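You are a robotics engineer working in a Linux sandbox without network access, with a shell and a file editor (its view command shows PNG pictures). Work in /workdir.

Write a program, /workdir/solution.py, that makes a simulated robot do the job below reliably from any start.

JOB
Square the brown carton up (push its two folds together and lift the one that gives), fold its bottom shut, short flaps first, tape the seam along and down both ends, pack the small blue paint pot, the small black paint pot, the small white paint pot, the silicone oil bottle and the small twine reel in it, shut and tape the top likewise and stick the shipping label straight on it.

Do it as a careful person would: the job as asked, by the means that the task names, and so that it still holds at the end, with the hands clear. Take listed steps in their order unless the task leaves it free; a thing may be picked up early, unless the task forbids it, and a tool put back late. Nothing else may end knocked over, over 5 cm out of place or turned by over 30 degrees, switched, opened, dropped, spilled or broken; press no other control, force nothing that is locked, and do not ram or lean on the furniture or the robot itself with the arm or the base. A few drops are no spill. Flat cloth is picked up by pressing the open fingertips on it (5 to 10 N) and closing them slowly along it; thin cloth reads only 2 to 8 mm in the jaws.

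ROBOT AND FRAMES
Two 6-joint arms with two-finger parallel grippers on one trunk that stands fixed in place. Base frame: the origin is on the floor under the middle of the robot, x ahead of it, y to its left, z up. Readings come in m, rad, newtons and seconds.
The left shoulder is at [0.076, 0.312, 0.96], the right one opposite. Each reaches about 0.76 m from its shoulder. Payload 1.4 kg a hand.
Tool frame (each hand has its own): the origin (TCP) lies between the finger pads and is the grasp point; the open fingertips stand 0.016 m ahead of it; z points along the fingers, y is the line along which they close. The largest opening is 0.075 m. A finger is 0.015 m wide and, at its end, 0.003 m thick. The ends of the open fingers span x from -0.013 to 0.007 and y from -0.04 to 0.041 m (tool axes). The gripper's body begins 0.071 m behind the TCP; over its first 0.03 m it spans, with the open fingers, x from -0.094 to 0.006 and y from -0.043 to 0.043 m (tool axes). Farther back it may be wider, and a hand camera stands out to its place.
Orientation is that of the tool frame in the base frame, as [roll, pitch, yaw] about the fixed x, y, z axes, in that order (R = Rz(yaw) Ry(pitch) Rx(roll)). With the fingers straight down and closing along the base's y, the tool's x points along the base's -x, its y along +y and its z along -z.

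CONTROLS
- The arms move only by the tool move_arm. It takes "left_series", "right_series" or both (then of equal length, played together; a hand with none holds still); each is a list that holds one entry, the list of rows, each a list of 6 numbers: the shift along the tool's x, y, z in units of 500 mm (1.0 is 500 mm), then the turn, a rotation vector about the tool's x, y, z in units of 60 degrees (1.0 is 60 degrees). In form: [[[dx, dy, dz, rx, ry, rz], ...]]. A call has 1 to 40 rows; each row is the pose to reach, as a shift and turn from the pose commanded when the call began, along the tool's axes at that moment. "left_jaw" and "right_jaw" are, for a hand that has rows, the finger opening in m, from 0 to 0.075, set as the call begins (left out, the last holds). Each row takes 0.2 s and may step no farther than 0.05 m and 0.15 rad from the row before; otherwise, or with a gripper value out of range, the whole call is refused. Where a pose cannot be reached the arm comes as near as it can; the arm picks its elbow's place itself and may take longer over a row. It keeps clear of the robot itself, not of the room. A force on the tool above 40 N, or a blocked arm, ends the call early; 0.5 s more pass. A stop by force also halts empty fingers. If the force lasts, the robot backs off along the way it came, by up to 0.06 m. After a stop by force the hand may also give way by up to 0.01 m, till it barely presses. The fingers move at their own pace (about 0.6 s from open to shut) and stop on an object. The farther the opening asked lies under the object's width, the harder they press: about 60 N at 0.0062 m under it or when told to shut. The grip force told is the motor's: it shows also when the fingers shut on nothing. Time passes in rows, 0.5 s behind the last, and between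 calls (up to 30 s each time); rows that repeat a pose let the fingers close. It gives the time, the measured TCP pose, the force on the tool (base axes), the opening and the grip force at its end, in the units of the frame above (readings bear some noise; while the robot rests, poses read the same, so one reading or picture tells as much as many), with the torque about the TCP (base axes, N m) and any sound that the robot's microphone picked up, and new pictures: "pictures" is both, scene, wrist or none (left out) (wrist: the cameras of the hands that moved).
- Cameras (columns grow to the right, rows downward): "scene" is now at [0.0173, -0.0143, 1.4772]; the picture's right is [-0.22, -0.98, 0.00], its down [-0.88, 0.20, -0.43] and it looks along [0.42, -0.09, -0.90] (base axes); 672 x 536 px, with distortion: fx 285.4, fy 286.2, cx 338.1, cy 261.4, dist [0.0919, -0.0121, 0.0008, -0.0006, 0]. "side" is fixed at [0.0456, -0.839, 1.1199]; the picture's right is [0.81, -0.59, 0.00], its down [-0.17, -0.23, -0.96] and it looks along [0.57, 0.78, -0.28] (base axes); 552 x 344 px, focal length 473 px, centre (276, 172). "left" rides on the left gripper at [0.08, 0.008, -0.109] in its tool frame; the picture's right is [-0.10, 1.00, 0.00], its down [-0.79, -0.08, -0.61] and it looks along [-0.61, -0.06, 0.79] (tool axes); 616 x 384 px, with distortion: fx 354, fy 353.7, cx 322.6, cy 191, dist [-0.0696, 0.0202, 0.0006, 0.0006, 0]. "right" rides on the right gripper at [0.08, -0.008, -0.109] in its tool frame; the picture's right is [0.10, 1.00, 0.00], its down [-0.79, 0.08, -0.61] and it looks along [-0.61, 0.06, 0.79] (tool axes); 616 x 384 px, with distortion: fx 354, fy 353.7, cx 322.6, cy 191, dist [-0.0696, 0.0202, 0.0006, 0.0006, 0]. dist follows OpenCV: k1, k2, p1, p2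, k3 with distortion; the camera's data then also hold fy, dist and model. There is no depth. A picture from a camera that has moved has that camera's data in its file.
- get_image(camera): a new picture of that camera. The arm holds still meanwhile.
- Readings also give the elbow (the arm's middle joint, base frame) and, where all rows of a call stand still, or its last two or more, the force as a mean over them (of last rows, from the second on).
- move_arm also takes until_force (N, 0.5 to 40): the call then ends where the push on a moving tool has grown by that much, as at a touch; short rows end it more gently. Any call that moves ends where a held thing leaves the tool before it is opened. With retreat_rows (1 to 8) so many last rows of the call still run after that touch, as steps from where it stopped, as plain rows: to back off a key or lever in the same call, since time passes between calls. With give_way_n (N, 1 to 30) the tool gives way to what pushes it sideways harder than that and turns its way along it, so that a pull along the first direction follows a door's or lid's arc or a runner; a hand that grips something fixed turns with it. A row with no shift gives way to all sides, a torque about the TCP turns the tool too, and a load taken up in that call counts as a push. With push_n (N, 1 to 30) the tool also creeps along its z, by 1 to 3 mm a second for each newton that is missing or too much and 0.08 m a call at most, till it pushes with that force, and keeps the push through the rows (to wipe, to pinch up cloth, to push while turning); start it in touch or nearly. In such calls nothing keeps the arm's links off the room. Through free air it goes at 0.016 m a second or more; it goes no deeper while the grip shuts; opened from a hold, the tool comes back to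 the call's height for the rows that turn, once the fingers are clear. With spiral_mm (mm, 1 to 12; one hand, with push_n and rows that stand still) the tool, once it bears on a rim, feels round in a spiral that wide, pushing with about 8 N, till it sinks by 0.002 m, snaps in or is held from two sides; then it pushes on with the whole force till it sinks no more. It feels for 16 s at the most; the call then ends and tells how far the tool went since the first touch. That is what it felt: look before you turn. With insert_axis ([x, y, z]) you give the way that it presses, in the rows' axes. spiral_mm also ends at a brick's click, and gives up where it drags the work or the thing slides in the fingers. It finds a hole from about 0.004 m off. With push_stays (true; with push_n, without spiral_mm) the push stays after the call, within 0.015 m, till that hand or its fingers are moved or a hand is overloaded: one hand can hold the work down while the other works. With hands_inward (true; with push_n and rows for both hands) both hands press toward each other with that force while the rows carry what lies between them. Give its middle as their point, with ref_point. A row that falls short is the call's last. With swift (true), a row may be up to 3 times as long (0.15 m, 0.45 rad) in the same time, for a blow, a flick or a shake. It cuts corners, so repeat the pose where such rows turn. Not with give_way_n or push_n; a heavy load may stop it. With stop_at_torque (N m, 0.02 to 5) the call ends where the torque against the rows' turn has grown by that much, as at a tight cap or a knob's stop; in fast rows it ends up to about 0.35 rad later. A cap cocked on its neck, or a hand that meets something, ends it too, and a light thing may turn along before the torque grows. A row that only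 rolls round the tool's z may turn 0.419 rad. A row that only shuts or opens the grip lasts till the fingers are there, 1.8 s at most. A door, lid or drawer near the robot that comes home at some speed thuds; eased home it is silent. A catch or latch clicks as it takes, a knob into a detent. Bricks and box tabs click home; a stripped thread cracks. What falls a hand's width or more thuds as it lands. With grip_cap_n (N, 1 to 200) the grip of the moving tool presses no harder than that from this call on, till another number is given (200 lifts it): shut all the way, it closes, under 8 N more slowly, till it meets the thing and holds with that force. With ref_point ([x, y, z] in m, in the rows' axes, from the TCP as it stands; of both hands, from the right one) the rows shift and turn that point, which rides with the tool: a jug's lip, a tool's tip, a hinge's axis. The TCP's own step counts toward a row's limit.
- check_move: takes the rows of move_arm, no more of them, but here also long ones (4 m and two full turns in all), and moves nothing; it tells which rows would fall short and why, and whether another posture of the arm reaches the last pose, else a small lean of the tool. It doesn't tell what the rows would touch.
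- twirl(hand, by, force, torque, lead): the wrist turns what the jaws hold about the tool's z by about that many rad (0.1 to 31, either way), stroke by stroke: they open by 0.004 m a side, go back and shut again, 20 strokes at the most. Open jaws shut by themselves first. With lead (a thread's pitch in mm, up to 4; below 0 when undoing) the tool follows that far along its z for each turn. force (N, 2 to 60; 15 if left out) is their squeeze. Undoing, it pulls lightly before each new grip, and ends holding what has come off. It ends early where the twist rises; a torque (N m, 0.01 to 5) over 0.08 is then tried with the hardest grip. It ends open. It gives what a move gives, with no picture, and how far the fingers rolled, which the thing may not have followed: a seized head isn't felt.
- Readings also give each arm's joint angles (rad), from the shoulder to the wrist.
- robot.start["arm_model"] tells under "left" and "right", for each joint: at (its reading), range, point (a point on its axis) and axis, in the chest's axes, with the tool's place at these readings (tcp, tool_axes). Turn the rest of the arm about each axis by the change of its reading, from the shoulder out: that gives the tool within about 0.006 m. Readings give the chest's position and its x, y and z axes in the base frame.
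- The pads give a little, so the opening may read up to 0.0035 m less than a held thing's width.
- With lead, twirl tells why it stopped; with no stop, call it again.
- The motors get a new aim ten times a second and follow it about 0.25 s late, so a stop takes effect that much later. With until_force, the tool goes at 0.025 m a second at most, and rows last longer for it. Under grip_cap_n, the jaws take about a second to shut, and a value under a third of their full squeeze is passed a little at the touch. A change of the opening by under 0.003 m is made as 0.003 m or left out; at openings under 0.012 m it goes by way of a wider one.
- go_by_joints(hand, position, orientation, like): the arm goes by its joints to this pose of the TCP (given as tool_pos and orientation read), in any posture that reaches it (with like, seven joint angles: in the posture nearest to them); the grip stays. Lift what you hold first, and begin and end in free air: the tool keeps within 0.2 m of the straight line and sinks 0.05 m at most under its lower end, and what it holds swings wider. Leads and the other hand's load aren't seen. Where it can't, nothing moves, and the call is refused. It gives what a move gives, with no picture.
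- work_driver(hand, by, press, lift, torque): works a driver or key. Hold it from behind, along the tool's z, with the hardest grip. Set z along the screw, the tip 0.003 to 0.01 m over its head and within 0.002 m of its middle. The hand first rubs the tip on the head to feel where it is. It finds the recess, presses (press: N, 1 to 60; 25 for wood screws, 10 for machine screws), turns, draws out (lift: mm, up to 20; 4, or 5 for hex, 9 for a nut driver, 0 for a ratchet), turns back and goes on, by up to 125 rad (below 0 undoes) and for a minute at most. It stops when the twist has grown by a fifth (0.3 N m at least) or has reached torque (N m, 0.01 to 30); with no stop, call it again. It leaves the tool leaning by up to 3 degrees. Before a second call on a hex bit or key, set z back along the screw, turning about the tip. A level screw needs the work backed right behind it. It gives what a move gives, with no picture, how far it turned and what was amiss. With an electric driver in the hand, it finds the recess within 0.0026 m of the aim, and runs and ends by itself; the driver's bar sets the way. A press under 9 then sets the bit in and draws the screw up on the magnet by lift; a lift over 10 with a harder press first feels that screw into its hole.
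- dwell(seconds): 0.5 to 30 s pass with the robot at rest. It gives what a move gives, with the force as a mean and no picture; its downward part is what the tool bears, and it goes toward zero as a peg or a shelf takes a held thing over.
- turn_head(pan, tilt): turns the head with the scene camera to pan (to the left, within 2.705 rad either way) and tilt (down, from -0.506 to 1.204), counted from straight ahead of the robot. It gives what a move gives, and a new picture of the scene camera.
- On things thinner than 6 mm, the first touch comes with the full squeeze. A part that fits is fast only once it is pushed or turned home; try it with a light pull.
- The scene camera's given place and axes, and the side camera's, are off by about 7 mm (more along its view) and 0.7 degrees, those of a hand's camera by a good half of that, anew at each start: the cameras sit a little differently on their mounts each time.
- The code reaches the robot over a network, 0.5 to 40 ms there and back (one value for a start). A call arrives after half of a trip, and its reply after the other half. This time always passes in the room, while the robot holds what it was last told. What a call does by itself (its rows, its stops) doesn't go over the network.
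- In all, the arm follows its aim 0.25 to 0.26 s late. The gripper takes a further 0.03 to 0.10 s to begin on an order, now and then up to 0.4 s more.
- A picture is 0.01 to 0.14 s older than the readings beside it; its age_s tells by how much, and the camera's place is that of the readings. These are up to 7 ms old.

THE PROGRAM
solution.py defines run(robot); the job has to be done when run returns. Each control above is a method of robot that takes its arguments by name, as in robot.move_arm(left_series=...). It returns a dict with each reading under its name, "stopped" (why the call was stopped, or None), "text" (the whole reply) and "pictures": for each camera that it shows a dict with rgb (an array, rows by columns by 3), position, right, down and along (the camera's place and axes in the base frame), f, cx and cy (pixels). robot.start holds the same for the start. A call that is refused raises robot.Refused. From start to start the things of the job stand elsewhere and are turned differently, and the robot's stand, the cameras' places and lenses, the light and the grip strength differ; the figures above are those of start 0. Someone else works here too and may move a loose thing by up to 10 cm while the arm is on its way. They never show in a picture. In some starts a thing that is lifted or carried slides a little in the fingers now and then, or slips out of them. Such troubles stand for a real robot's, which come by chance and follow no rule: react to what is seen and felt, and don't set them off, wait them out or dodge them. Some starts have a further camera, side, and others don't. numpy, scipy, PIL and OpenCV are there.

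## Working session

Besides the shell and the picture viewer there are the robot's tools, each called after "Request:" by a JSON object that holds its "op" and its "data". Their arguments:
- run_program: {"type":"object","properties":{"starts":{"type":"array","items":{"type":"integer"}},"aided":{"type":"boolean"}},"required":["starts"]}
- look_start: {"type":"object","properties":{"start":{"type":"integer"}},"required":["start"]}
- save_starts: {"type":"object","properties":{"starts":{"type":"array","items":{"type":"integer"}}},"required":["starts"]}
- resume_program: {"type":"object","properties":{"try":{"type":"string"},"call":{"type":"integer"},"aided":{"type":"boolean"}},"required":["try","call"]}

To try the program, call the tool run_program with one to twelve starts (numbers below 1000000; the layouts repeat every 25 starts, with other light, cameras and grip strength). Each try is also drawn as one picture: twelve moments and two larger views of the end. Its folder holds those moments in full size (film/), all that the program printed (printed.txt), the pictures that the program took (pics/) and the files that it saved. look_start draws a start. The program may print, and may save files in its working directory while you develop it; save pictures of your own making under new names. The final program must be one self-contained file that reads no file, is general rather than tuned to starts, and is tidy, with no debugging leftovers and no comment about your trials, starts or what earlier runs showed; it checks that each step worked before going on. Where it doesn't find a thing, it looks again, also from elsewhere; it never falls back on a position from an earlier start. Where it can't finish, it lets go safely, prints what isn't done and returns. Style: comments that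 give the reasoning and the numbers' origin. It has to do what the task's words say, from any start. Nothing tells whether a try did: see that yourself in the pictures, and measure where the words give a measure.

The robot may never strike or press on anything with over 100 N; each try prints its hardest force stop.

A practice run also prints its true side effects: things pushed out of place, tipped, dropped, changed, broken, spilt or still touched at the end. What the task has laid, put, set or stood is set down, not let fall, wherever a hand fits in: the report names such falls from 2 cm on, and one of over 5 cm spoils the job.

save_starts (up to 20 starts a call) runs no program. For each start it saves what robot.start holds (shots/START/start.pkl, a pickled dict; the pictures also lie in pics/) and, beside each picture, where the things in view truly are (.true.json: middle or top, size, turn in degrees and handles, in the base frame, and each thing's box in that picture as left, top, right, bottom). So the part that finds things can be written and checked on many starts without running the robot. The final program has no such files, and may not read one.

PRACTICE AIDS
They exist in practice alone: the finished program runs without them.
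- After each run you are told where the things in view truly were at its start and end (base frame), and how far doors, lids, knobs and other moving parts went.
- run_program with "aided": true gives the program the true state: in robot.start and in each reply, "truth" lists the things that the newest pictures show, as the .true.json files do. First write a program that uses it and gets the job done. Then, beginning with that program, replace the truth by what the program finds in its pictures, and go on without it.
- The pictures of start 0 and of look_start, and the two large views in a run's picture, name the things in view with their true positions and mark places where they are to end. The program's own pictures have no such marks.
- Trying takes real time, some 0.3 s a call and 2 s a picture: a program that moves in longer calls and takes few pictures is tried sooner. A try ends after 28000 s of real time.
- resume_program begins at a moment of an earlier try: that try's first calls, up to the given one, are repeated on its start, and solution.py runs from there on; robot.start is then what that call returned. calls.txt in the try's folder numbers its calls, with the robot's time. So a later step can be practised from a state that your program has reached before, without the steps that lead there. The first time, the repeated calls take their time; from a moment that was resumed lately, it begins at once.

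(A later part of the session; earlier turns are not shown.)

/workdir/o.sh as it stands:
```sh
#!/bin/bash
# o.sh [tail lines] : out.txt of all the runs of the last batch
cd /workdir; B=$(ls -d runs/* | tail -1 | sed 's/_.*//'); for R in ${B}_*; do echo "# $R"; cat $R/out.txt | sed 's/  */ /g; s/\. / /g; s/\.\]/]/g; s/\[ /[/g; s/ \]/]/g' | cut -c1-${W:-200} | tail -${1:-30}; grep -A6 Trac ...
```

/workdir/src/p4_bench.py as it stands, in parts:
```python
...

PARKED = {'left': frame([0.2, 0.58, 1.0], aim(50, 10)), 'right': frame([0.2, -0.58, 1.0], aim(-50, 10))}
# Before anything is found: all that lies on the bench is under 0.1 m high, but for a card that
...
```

```bash
cd /workdir && sed -i "s/'right': frame(\[0.2, -0.58, 1.0\], aim(-50, 10))/'right': frame([0.0, -0.66, 0.98], aim(-100, 10))/" src/p4_bench.py && cat > g.sh <<'E'
#!/bin/bash
# g.sh run from to : log between call numbers
awk -v a=$2 -v b=$3 '{n=($1=="=="||$1=="ck"||$1=="FAILED")?$2:$1; if(n~/^[0-9]+$/) c=n+0; if(c>=a&&c<=b) print}' runs/$1*/out.txt | grep -v "^ *ck \|${X:-zzzz}" | sed 's/np.float64//g; s/\([0-9]\)\.\([] ]\)/\1\2/g; s/  */ /g; s/\[ /[/g; s/ \]/]/g; s/see carton/C/' | cut -c1-${W:-200}
E
chmod +x g.sh; head -1 runs/096_start1/out.txt; W=420 X="tape gun" ./g.sh 096_start1 56 445
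```

```text
== 0 t0 (0s) find the things
 rest [0.26 -0.73] 0 flat [0.49 -0.18] 0 ((-75, 42, -90), array([0.913, 0.018])) ((62, 45, 90), array([0.392, 0.04])) home [0.46 -0.225]
== 56 t117 (119s) square the carton up
 57 C [0.46 -0.131] 15 [2] 0.99 0.93 0.7 e [-12 -4] 0 
 58 C [0.46 -0.131] 15 [2] 0.99 0.93 0.6 e [-12 -4] 0 
 60 C [0.461 -0.131] 15 [2] 0.98 0.69 0.7 e [-11 -4] 0 lw=2
 67 C [0.5 -0.18] 2 [2] 0.99 0.94 0.7 e [-12 -4] 0 
 68 C [0.5 -0.18] 2 [2] 1.00 0.94 0.6 e [-12 -4] 0 
 71 C [0.5 -0.18] 3 [2] 1.00 0.93 0.7 e [-12 -4] 1 lw=2
 75 F4 a0 l [-9 104 1] o0 F[-2 4 2] r [1 -272 7] o8 F[1 -10 3]
 76 F12 a0 l [-9 105 -1] o0 F[-1 12 3] r [2 -273 5] o8 F[2 -14 4]
 77 F12 a12 l [-9 106 -1] o0 F[-1 13 4] r [5 -269 36] o7 F[1 -14 1]
 78 F6 a20 l [-9 105 0] o0 F[-3 7 3] r [5 -264 55] o8 F[2 -10 0]
 79 F3 a40 l [-7 107 1] o0 F[-4 5 4] r [12 -249 104] o8 F[0 -9 2]
 80 F1 a65 l [-6 110 1] o0 F[-1 2 3] r [15 -177 141] o8 F[4 -5 2]
 81 F1 a90 l [-6 110 2] o0 F[0 2 4] r [8 -98 156] o8 F[-1 -3 5]
 82 F1 a105 l [-6 110 2] o0 F[-1 2 4] r [14 -63 150] o8 F[1 -1 5]
 85 over r [6 -20 96] o8 F[-2 -3 6]
 89 C [0.496 -0.175] 8 [77] 0.98 0.87 0.7 e [-12 -1] 0 
== 89 t178 (170s) stand it up
 tilt 54 [0.147 0.037]
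 90 C [0.496 -0.175] 9 [77] 0.99 0.88 0.7 e [-12 -1] 1 
 92 C [0.495 -0.175] 8 [77] 0.99 0.73 0.9 e [-13 -1] 0 lw=78
 98 tip 18 r [67 7 222] o3 F[-3 -0 -0]
 99 tip 36 r [17 4 257] o3 F[-1 -0 -2]
 100 tip 45 r [-32 -0 275] o3 F[-0 2 -2]
 102 up r [168 -0 220] o20 F[-3 -0 0]
 104 out r [169 0 283] o60 F[-3 -0 -2]
 106 UNSURE carton [0.479 -0.224] 5 [78 0 0 -2 0] 0.20 0.62 10.0 e 
 106 C [0.473 -0.194] 4 [72 0 -1 -6 -1] 0.97 0.90 1.2 e 
== 106 t204 (193s) fold the bottom flaps
 107 C [0.473 -0.195] 4 [71 -1 -1 -7 -0] 0.98 0.90 1.2 e 
 way 1 (0, 90, (0.0)) [0.479 0.014]
 108 C [0.473 -0.195] 4 [71 -2 -1 -7 -0] 0.97 0.90 1.2 e 
 110 C [0.473 -0.195] 4 [71 -2 -1 -7 -0] 1.00 0.71 1.0 e [-12 -1] bb=-6 lw=71
 117 bent 3.1 r [-4 70 216] o4 F[1 2 5]
 121 left r [-13 61 308] o69 F[-2 -0 -1]
 122 C [0.458 -0.199] -5 [83 -3 22 -6 -1] 0.97 0.75 1.0 e [-10 -1] bb=-6 fb=-2 lb=21 lw=82
 124 C [0.458 -0.199] -5 [83 -3 22 -7 -1] 0.99 0.70 1.3 e [-10 -1] bb=-6 fb=-2 lb=21 ft=1 lw=82
 132 56 r [-34 97 241] o75 F[0 1 6]
 141 128 r [-30 104 148] o75 F[-0 -1 4]
 147 pinched 3.2 r [-34 102 138] o11 F[1 2 2]
 150 out r [-33 102 267] o60 F[-2 -1 -2]
 152 C [0.454 -0.193] -6 [87 -2 95 -7 -1] 0.99 0.92 0.9 e fb=-1
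 153 C [0.454 -0.193] -6 [87 -2 96 -7 -1] 0.98 0.92 0.9 e fb=-1
 way 3 (30, -90, (0.0)) [0.295 0.019]
 154 C [0.454 -0.193] -6 [87 -2 96 -7 -1] 0.98 0.92 0.9 e fb=-1
 156 C [0.454 -0.193] -6 [87 -2 96 -7 -1] 0.99 0.75 0.8 e [-11 -1] bb=-6 fb=-1 lb=136 lw=86
 161 bent 4.5 r [15 -70 219] o4 F[-2 -2 5]
 165 left r [12 -61 317] o69 F[-2 -3 -1]
 166 C [0.456 -0.195] -7 [88 -2 97 -6 22] 0.97 0.70 1.0 e [-12 -1] bb=-6 fb=-1 lb=106 rb=22 lw=87
 168 C [0.456 -0.194] -6 [88 -2 97 -6 22] 0.96 0.89 0.8 e [-11 -0] bb=-6 fb=-1 lb=106 rb=22 lw=87
 176 56 r [-33 -91 239] o75 F[-1 0 4]
 185 128 r [-31 -95 145] o75 F[-0 0 2]
 192 pinched 3.3 r [-35 -105 139] o12 F[1 -0 4]
 195 out r [-39 -104 269] o60 F[-1 0 -1]
 197 C [0.446 -0.21] 0 [88 -0 97 -7 95] 0.99 0.92 0.9 e fb=-1 rb=96
 198 C [0.445 -0.211] 0 [88 0 97 -7 95] 0.99 0.92 0.9 e fb=-1 rb=96
 way 2 (50, 90, -0.08) [0.199 0.151]
 199 C [0.445 -0.211] 0 [88 0 97 -7 95] 0.99 0.92 0.9 e fb=-1 rb=96
 201 C [0.445 -0.21] 0 [88 0 97 -7 95] 0.98 0.92 0.8 e [-12 -1] bb=-7 fb=-1 lb=94 rb=96 lw=88
 206 bent 3.8 r [39 -67 235] o5 F[0 0 7]
 207 C [0.448 -0.204] -2 [88 0 97 45 95] 0.94 0.90 0.8 e [-12 -1] bb=40 fb=-1 lb=94 rb=96 lw=88
 219 half l [-42 50 197] o0 F[-3 1 7] r [39 -75 225] o5 F[2 1 4]
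 DEV 224 left 102mm 16deg [-0 0.11 0.04 0.08 0.18 -0.03] 1 
 224 down l [-30 38 197] o0 F[-6 5 14] r [45 -80 221] o6 F[4 -0 4]
 231 far r [32 -74 188] o4 F[0 -0 10]
 236 left r [12 -71 291] o32 F[0 -1 1]
 238 C [0.472 -0.205] -9 [89 48 97 44 95] 0.99 0.95 0.8 e fb=29 rb=96
== 238 t357 (326s) tape the first half of the bottom seam
 239 C [0.473 -0.206] -9 [88 47 97 44 95] 0.99 0.95 0.7 e fb=29 rb=96
 240 C [0.473 -0.205] -9 [88 45 98 44 95] 0.99 0.95 0.7 e fb=29 rb=96
 243 C [0.473 -0.205] -9 [88 45 98 44 95] 0.99 0.95 0.7 e [-10 -1] bb=45 fb=29 lb=94 rb=96 lw=88
 246 wrung l [21 114 149] o0 F[4 4 0] r [17 -113 152] o0 F[-1 -5 0]
 250 C [0.468 -0.22] 2 [88 42 98 43 95] 1.00 0.94 0.6 e fb=29 rb=96
 251 C [0.468 -0.22] 2 [88 39 98 43 95] 1.00 0.95 0.6 e fb=29 rb=96
 253 C [0.468 -0.22] 2 [88 38 98 43 95] 0.98 0.89 0.8 e [-10 -2] bb=45 fb=29 lb=94 rb=96 lw=88
 261 held l [8 63 206] o45 F[0 -0 9]
 262 C [0.45 -0.225] 9 [88 90 90 90 90] 0.87 0.82 0.8 e [-10 -2] bb=59 fb=30 lb=94 rb=96 bt=2 lw=88
 277 held [-1 -1 -1] [-0.1 -1.6 -0.8] 0.8 roller moved [5 -3 1] ('e', array([-4., -2., -6]), array([-5., -4., -6]))
(1 -5 -125 -60) (1 -2 -127 -60) (1 -2 -127 -61) (1 -3 -126 -54) (1 4 -125 -39) (1 4 -125 -28) (1 4 -125 -19) (1 4 -125 -12) (0 3 -123 -10) (0 9 -128 17) (0 -3 -119 21) (0 -2 -111 25) (0 -1 -112 25) (0 -4 -111 24) (0 -5 -110 23) (0 -5 -111 24) (-1 -2 -111 11) (-1 -1 -112 9) 298 corner l [35 64 205] o45 F[1 1 9] r [21 -141 397] o22 F[1 -4 2]
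(-1 -1 -112 10) (-1 1 -113 10) (-1 1 -114 10) (-1 1 -115 11) Could not tape the first half of the bottom seam: the roller has lost the carton.
FAILED 302 ['tape_half:1839', 'run:1460', 'move:1430']
 316 C [0.445 -0.223] 8 [88 90 90 88 90] 0.95 0.90 0.8 e fb=30 rb=96
 OPEN [50 90 88 90]
 316 C [0.444 -0.223] 8 [87 49 90 88 90] 0.97 0.92 0.8 e fb=30 rb=96
 317 C [0.444 -0.223] 8 [87 48 90 88 90] 0.97 0.92 0.8 e fb=30 rb=96
 319 C [0.445 -0.223] 8 [88 48 90 88 90] 0.96 0.86 0.8 e [-12 -1] bb=45 fb=30 lb=94 rb=96 lw=88
 327 held l [6 62 206] o44 F[-3 2 7]
 328 C [0.422 -0.225] 15 [88 90 90 90 90] 0.94 0.79 1.3 e [-8 -1] bb=52 fb=30 lb=94 rb=96 lw=88
 343 held [-0 -2 -1] [-0.1 0.1 -0.6] 0.73 roller moved [-1 -4 1] ('e', array([1., -1., -6]), array([-4., -3., -5]))
(1 -5 -124 -64) (1 -3 -125 -61) (1 -1 -125 -60) (1 1 -124 -49) (1 2 -124 -39) (1 3 -124 -27) (1 4 -124 -18) (1 4 -124 -12) (1 4 -123 -8) (0 1 -121 -6) (0 5 -127 14) (0 0 -118 23) (0 2 -110 31) (0 0 -106 28) (-1 -7 -106 9) (-1 -5 -106 10) 362 corner l [36 58 206] o45 F[-0 1 8] r [20 -136 398] o22 F[1 -2 2]
(-1 -3 -107 10) (-1 -1 -110 10) (-1 -1 -112 11) (-1 0 -113 11) Could not tape the first half of the bottom seam: the roller has lost the carton.
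FAILED 366 ['tape_half:1839', 'run:1460', 'move:1430']
 383 UNSURE carton [0.426 -0.221] 19 [87 90 90 90 89] 0.06 0.33 5.9 e 
 383 C [0.453 -0.15] 36 [88 90 90 90 90] 0.96 0.88 0.8 e 
 384 C [0.453 -0.15] 36 [88 90 90 91 89] 0.96 0.88 0.8 e 
 387 C [0.451 -0.142] 35 [88 90 90 91 89] 0.98 0.86 0.7 e [-11 -1] bb=45 fb=30 lb=94 rb=96 lw=88
 390 wrung l [50 109 165] o0 F[1 6 0] r [-51 -91 107] o0 F[-0 -5 0]
 394 UNSURE carton [0.457 -0.22] 0 [90 90 90 90 89] 0.42 0.71 1.6 e fb=30 rb=96
 394 C [0.44 -0.211] -17 [88 90 90 90 87] 0.96 0.94 0.6 e fb=30 rb=96
 395 C [0.44 -0.211] -17 [88 90 90 88 86] 0.96 0.94 0.6 e fb=30 rb=96
 398 C [0.44 -0.211] -17 [88 90 90 88 86] 0.96 0.94 0.6 e [-10 -2] bb=45 fb=30 lb=94 rb=96 lw=88
 401 wrung l [38 122 150] o0 F[4 7 1] r [-34 -94 115] o0 F[-4 -7 2]
 405 C [0.46 -0.213] -7 [88 90 90 86 85] 0.96 0.94 0.6 e fb=30 rb=96
 406 C [0.46 -0.213] -8 [88 90 90 84 85] 0.96 0.94 0.6 e fb=30 rb=96
 409 C [0.459 -0.213] -7 [88 90 90 84 85] 0.95 0.93 0.6 e [-11 -1] bb=44 fb=30 lb=94 rb=96 lw=88
 412 wrung l [40 122 150] o0 F[4 5 -0] r [-38 -92 115] o0 F[-4 -7 1]
 416 C [0.461 -0.213] -8 [88 90 90 82 85] 0.96 0.94 0.6 e fb=30 rb=96
 417 C [0.461 -0.213] -9 [88 90 89 81 84] 0.95 0.94 0.6 e fb=30 rb=96
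 420 C [0.46 -0.213] -9 [88 90 89 81 84] 0.93 0.93 0.6 e [-11 -1] bb=44 fb=30 lb=94 rb=96 lw=88
 423 wrung l [44 121 151] o0 F[4 5 -0] r [-40 -90 118] o0 F[-4 -7 3]
 427 C [0.461 -0.213] -9 [89 90 89 79 84] 0.97 0.94 0.6 e fb=30 rb=96
 428 C [0.461 -0.213] -10 [88 90 89 79 83] 0.97 0.94 0.7 e fb=30 rb=96
 431 C [0.46 -0.213] -10 [88 90 89 79 83] 0.96 0.93 0.7 e [-11 -1] bb=44 fb=30 lb=94 rb=96 lw=88
 434 wrung l [41 122 144] o0 F[7 6 0] r [-39 -90 117] o0 F[-3 -6 2]
 438 C [0.461 -0.213] -8 [89 90 89 79 84] 0.97 0.94 0.6 e fb=30 rb=96
Could not tape the first half of the bottom seam: the carton does not get to its place.
FAILED 438 ['tape_half:1829', 'place_carton:2313', 'place_carton:2109']
 SHORT 440 right hand out of reach, approached as far as the arm can row 6 (row 6: joint 4 at its end (1 is at the shoulder); short by 0.005 m and 0.0 rad)
 443 C [0.461 -0.212] -9 [89 90 88 79 84] 0.96 0.94 0.6 e fb=30 rb=96
 444 C [0.461 -0.212] -9 [88 90 88 79 84] 0.96 0.94 0.6 e fb=30 rb=96
```

```bash
cd /workdir && cat runs/*/out.txt runs/*/printed.txt | grep -o "left the tool.*" | sed 's/[0-9]//g' | cut -c1-220 | sort | uniq -c; sed -n 364,384p runs/096_start1/calls.txt | tr '\n' ';'; echo; X="tape gun" ./g.sh 096_start7 56 200
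```

```text
      8 left the tool; the commanded pose is now the
      2 left the tool; the commanded pose is now the 
      2 left the tool; the commanded pose is now the meas
      1 left the tool; the commanded pose is now the measured one ['<lambda>:', 'pack:', 'relay:', 'take_item:', 'go:', 'play:']
      1 left the tool; the commanded pose is now the measured one ['fold_flaps:', '<lambda>:', 'crease_flap:', 'lead:', 'play:', 'send:']
364 533.9 s move_arm;365 535.0 s move_arm;366 536.0 s move_arm;367 537.3 s move_arm;368 538.1 s move_arm;369 539.5 s move_arm;370 540.3 s move_arm;371 541.6 s move_arm;372 542.4 s move_arm;373 543.4 s move_arm;374 544.5 s move_arm;375 552.2 s move_arm;376 553.3 s move_arm;377 554.2 s move_arm;378 557.2 s move_arm;379 558.8 s move_arm;380 560.9 s move_arm;381 565.2 s move_arm;382 570.8 s move_arm;383 570.8 s get_image;384 572.8 s get_image;
 56 C [0.472 -0.211] 14 [2] 1.00 0.95 0.5 e [4 4] 1 
 57 C [0.472 -0.211] 14 [2] 1.00 0.95 0.5 e [4 4] 1 
 59 C [0.473 -0.211] 14 [2] 0.99 0.71 0.5 e [5 4] 1 lw=2
 66 C [0.498 -0.184] 5 [2] 1.00 0.95 0.5 e [3 4] 0 
 67 C [0.499 -0.184] 5 [2] 1.00 0.95 0.5 e [4 4] 0 
 69 C [0.499 -0.184] 5 [2] 1.00 0.72 0.5 e [4 4] 0 lw=2
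 76 C [0.492 -0.182] 4 [2] 1.00 0.95 0.5 e [4 4] 0 
 77 C [0.492 -0.182] 4 [2] 0.99 0.95 0.5 e [4 4] 0 
 80 C [0.492 -0.182] 4 [2] 0.99 0.90 0.5 e [4 4] 0 lw=2
 84 F4 a0 l [-7 104 1] o0 F[-3 5 4] r [3 -274 9] o9 F[-1 -7 5]
 85 F12 a0 l [-7 108 -1] o0 F[-1 14 3] r [6 -276 9] o8 F[1 -16 4]
 86 F12 a12 l [-6 110 -2] o0 F[-2 14 4] r [5 -272 36] o8 F[3 -17 0]
 87 F6 a20 l [-2 110 1] o0 F[-1 8 3] r [4 -263 53] o9 F[-1 -8 -0]
 88 F3 a40 l [4 117 1] o0 F[-1 5 4] r [9 -244 101] o9 F[2 -9 1]
 89 F1 a65 l [5 116 2] o0 F[-0 2 5] r [12 -176 142] o9 F[2 -4 3]
 90 F1 a90 l [4 116 2] o0 F[-2 6 6] r [22 -124 159] o9 F[1 -6 7]
 91 F1 a105 l [4 115 1] o0 F[-4 5 7] r [28 -86 153] o9 F[0 -2 3]
 94 over r [7 -43 118] o9 F[-5 -13 17]
 98 UNSURE carton [0.486 -0.186] 2 [80] 0.08 0.48 7.2 e [-26 41] 1 bb=-1 rb=-1
 98 C [0.515 -0.222] 2 [82] 0.95 0.87 0.7 e [3 5] 1 bb=-1 rb=-1
== 98 t195 (186s) stand it up
 tilt 54 [0.144 0.045]
 99 C [0.515 -0.222] 2 [82] 0.97 0.88 0.6 e [3 5] 1 bb=-1 rb=-1
 101 C [0.515 -0.221] 1 [82] 0.96 0.69 0.8 e [3 6] 0 bb=-1 fb=1 lb=5 rb=-1 bt=-1 lw=83
 107 tip 18 r [88 -23 224] o2 F[-2 -0 -1]
 108 tip 36 r [31 -15 261] o2 F[0 -1 -2]
 109 tip 45 r [-23 -6 279] o2 F[-1 -1 -1]
 111 up r [169 -1 219] o20 F[-2 -1 -0]
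 113 out r [171 -2 284] o60 F[-0 0 0]
 115 UNSURE carton [0.458 -0.218] 7 [83 0 -4 0 4] 0.10 0.52 8.8 e rb=-1
 115 C [0.499 -0.206] 3 [76 0 4 -4 -2] 0.93 0.85 0.8 e rb=-1
== 115 t221 (209s) fold the bottom flaps
 116 C [0.498 -0.206] 3 [76 1 5 -5 -2] 0.94 0.86 0.8 e rb=-1
 117 C [0.498 -0.205] 3 [76 2 5 -5 -2] 0.94 0.85 0.8 e rb=-1
 120 C [0.498 -0.205] 3 [76 2 5 -5 -2] 0.93 0.84 0.7 e [5 4] bb=-7 lb=5 rb=-1 lt=1 lw=75
 123 wrung l [11 91 157] o0 F[2 -0 -0] r [6 -86 157] o0 F[0 -1 -0]
 127 UNSURE carton [0.46 -0.235] 4 [75 2 5 -4 -2] 0.25 0.56 3.3 e fb=-1 rb=-1 ft=1
 127 SURE carton [0.456 -0.223] 44 [62 -1 4 -5 -1] 0.72 0.81 1.1 e fb=-1 rb=-1 ft=1
 128 SURE carton [0.459 -0.223] 43 [65 2 3 -2 1] 0.62 0.77 1.5 e fb=-1 rb=-1 ft=1
 130 SURE carton [0.464 -0.228] 48 [66 0 6 -6 1] 0.68 0.75 2.0 e fb=-1 rb=-1 ft=1
 132 SURE carton [0.453 -0.223] 45 [64 -1 7 -4 -2] 0.60 0.78 1.2 e fb=-1 rb=-1 ft=1
 134 C [0.455 -0.224] 45 [60 -2 4 -7 -1] 0.90 0.82 1.0 e fb=-1 rb=-1 ft=1
 137 C [0.455 -0.224] 45 [60 -2 4 -7 -1] 0.91 0.79 0.9 e [5 3] bb=-7 fb=-1 lb=5 rb=-1 lt=1 lw=60
 140 wrung l [19 84 169] o0 F[-2 0 -0] r [-5 -86 158] o0 F[2 -1 0]
 149 UNSURE carton [0.459 -0.23] 8 [58 -2 4 -6 -1] 0.20 0.53 4.2 e fb=-1 lb=5
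 149 C [0.427 -0.212] 66 [62 -2 1 -8 -1] 0.84 0.80 0.9 e fb=-1 lb=5
 150 C [0.427 -0.212] 66 [62 -2 1 -8 -1] 0.84 0.80 0.9 e fb=-1 lb=5
 153 C [0.428 -0.212] 67 [62 -2 1 -8 -1] 0.82 0.68 1.0 e [6 2] bb=-7 fb=-1 lb=5 rb=-1 lt=1 lw=60
 156 wrung l [16 77 174] o0 F[-2 2 0] r [-6 -90 154] o0 F[-0 -1 0]
 165 UNSURE carton [0.463 -0.224] 4 [60 -2 1 -8 -1] 0.15 0.30 7.4 e [82 7] lb=5 rb=1 ft=1 lw=63
 165 C [0.387 -0.229] 68 [64 -2 0 -8 1] 0.91 0.83 0.7 e [6 2] lb=5 rb=1 ft=1 lw=63
 166 C [0.387 -0.229] 68 [64 -2 0 -8 1] 0.92 0.84 0.7 e [6 2] lb=5 rb=1 ft=1 lw=63
 170 C [0.387 -0.229] 68 [63 -2 0 -8 1] 0.88 0.75 0.8 e [6 2] bb=-7 lb=5 rb=1 lw=63
 173 wrung l [16 77 173] o0 F[-1 0 0] r [-6 -90 156] o0 F[2 -1 -0]
 182 UNSURE carton [0.46 -0.225] 4 [64 -2 0 -8 1] 0.01 0.21 8.7 e [122 35] lb=5 rb=2 ft=1 lw=65
 182 C [0.345 -0.259] 84 [66 -2 2 3 1] 0.94 0.92 0.6 e [7 1] lb=5 rb=2 ft=1 lw=65
 183 C [0.345 -0.259] 85 [66 -2 2 4 1] 0.95 0.91 0.6 e [7 2] lb=5 rb=2 ft=1 lw=65
 186 C [0.344 -0.259] 84 [66 -2 2 4 1] 0.89 0.68 0.8 e [6 2] bb=-7 lb=5 rb=2 lw=65
 190 wrung l [18 75 173] o0 F[-2 2 0] r [-9 -91 157] o0 F[4 -0 0]
```

```bash
cd /workdir; ls; wc -l src/*; cat build.py; cat g.sh s.sh f.sh d2.sh
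```

```text
__pycache__
body.pkl
build.py
c1.py
c2.py
c3.py
c4.py
cal.py
cal15.pkl
cal18.pkl
cal3.pkl
crop.py
d2.sh
dry.py
edit.py
eye.py
f.sh
fold.py
g.npy
g.sh
geo.py
kin.py
label.py
lay.py
layouts.pkl
lib.py
ln.pkl
logs.py
m.py
m2.sh
mont.py
o.sh
old
pack.py
pics
plan.py
runs
s.sh
shots
solution.py
src
start0
survey.py
t0.py
t1.py
tape.py
turn.py
v
vis.py
   103 src/dev.py
   531 src/p1_arm.py
   234 src/p2_picture.py
   272 src/p3_things.py
   338 src/p4_bench.py
   862 src/p5_job.py
  2340 total
"""build.py final | build.py [VERBOSE=1] [STOP='name'] [RETRY=1] [KEEP=1]"""
import sys,glob,re
text='\n'.join(re.sub(r'^from p\d\w+ import \*  #dev\n','',open(f).read()) for f in sorted(glob.glob('/workdir/src/p[0-9]*.py')))
if sys.argv[1:]==['final']: text=''.join(l for l in text.splitlines(True) if not l.rstrip().endswith('#dev'))
else: text+='\nVERBOSE=0; STOP=None; RETRY=0; KEEP=0\n'+'\n'.join(sys.argv[1:])+'\n'+open('/workdir/src/dev.py').read()
open('/workdir/solution.py','w').write(text); compile(text,'solution.py','exec'); print(len(text.splitlines()),'lines')
#!/bin/bash
# g.sh run from to : log between call numbers
awk -v a=$2 -v b=$3 '{n=($1=="=="||$1=="ck"||$1=="FAILED")?$2:$1; if(n~/^[0-9]+$/) c=n+0; if(c>=a&&c<=b) print}' runs/$1*/out.txt | grep -v "^ *ck \|${X:-zzzz}" | sed 's/np.float64//g; s/\([0-9]\)\.\([] ]\)/\1\2/g; s/  */ /g; s/\[ /[/g; s/ \]/]/g; s/see carton/C/' | cut -c1-${W:-200}
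#!/bin/bash
# summary of the last n runs
for R in $(ls -d runs/* | tail -${1:-4}); do echo "# $R $(grep '^==' $R/out.txt | tail -1 | cut -c1-70)"; grep "Could not\|FAILED\|While\|GAVE\|Error\|STOP\|heard.*\(thud\|clat\|crack\)\|^   label\|SHORT\|File" $R/out.txt | cut -c1-${W:-170} | head -${N:-14}; done
#!/bin/bash
# filtered tail
W=${W:-260} ./o.sh 2000 | grep -v "see carton.* e $\|see carton.* e [a-z]\|see tape gun\|^ ck\|${X:-zzzz}" | sed 's/bb=[89]. *//; s/fb=[89]. *//; s/lb=9. *//; s/rb=9. *//; s/lw=[89]. *//; s/np.float64//g' | tail -${1:-60}
#!/bin/bash
# dry runs split over two processes
A=(); B=(); i=0; for s in "$@"; do if (( i++ % 2 )); then B+=($s); else A+=($s); fi; done
cd /workdir; export OMP_NUM_THREADS=1; python dry.py ${A[@]} > /tmp/a.txt 2>&1 & python dry.py ${B[@]} > /tmp/b.txt 2>&1; wait; cat /tmp/a.txt /tmp/b.txt | sed "s/np.float64//g; s/array//g; s/'//g"
```

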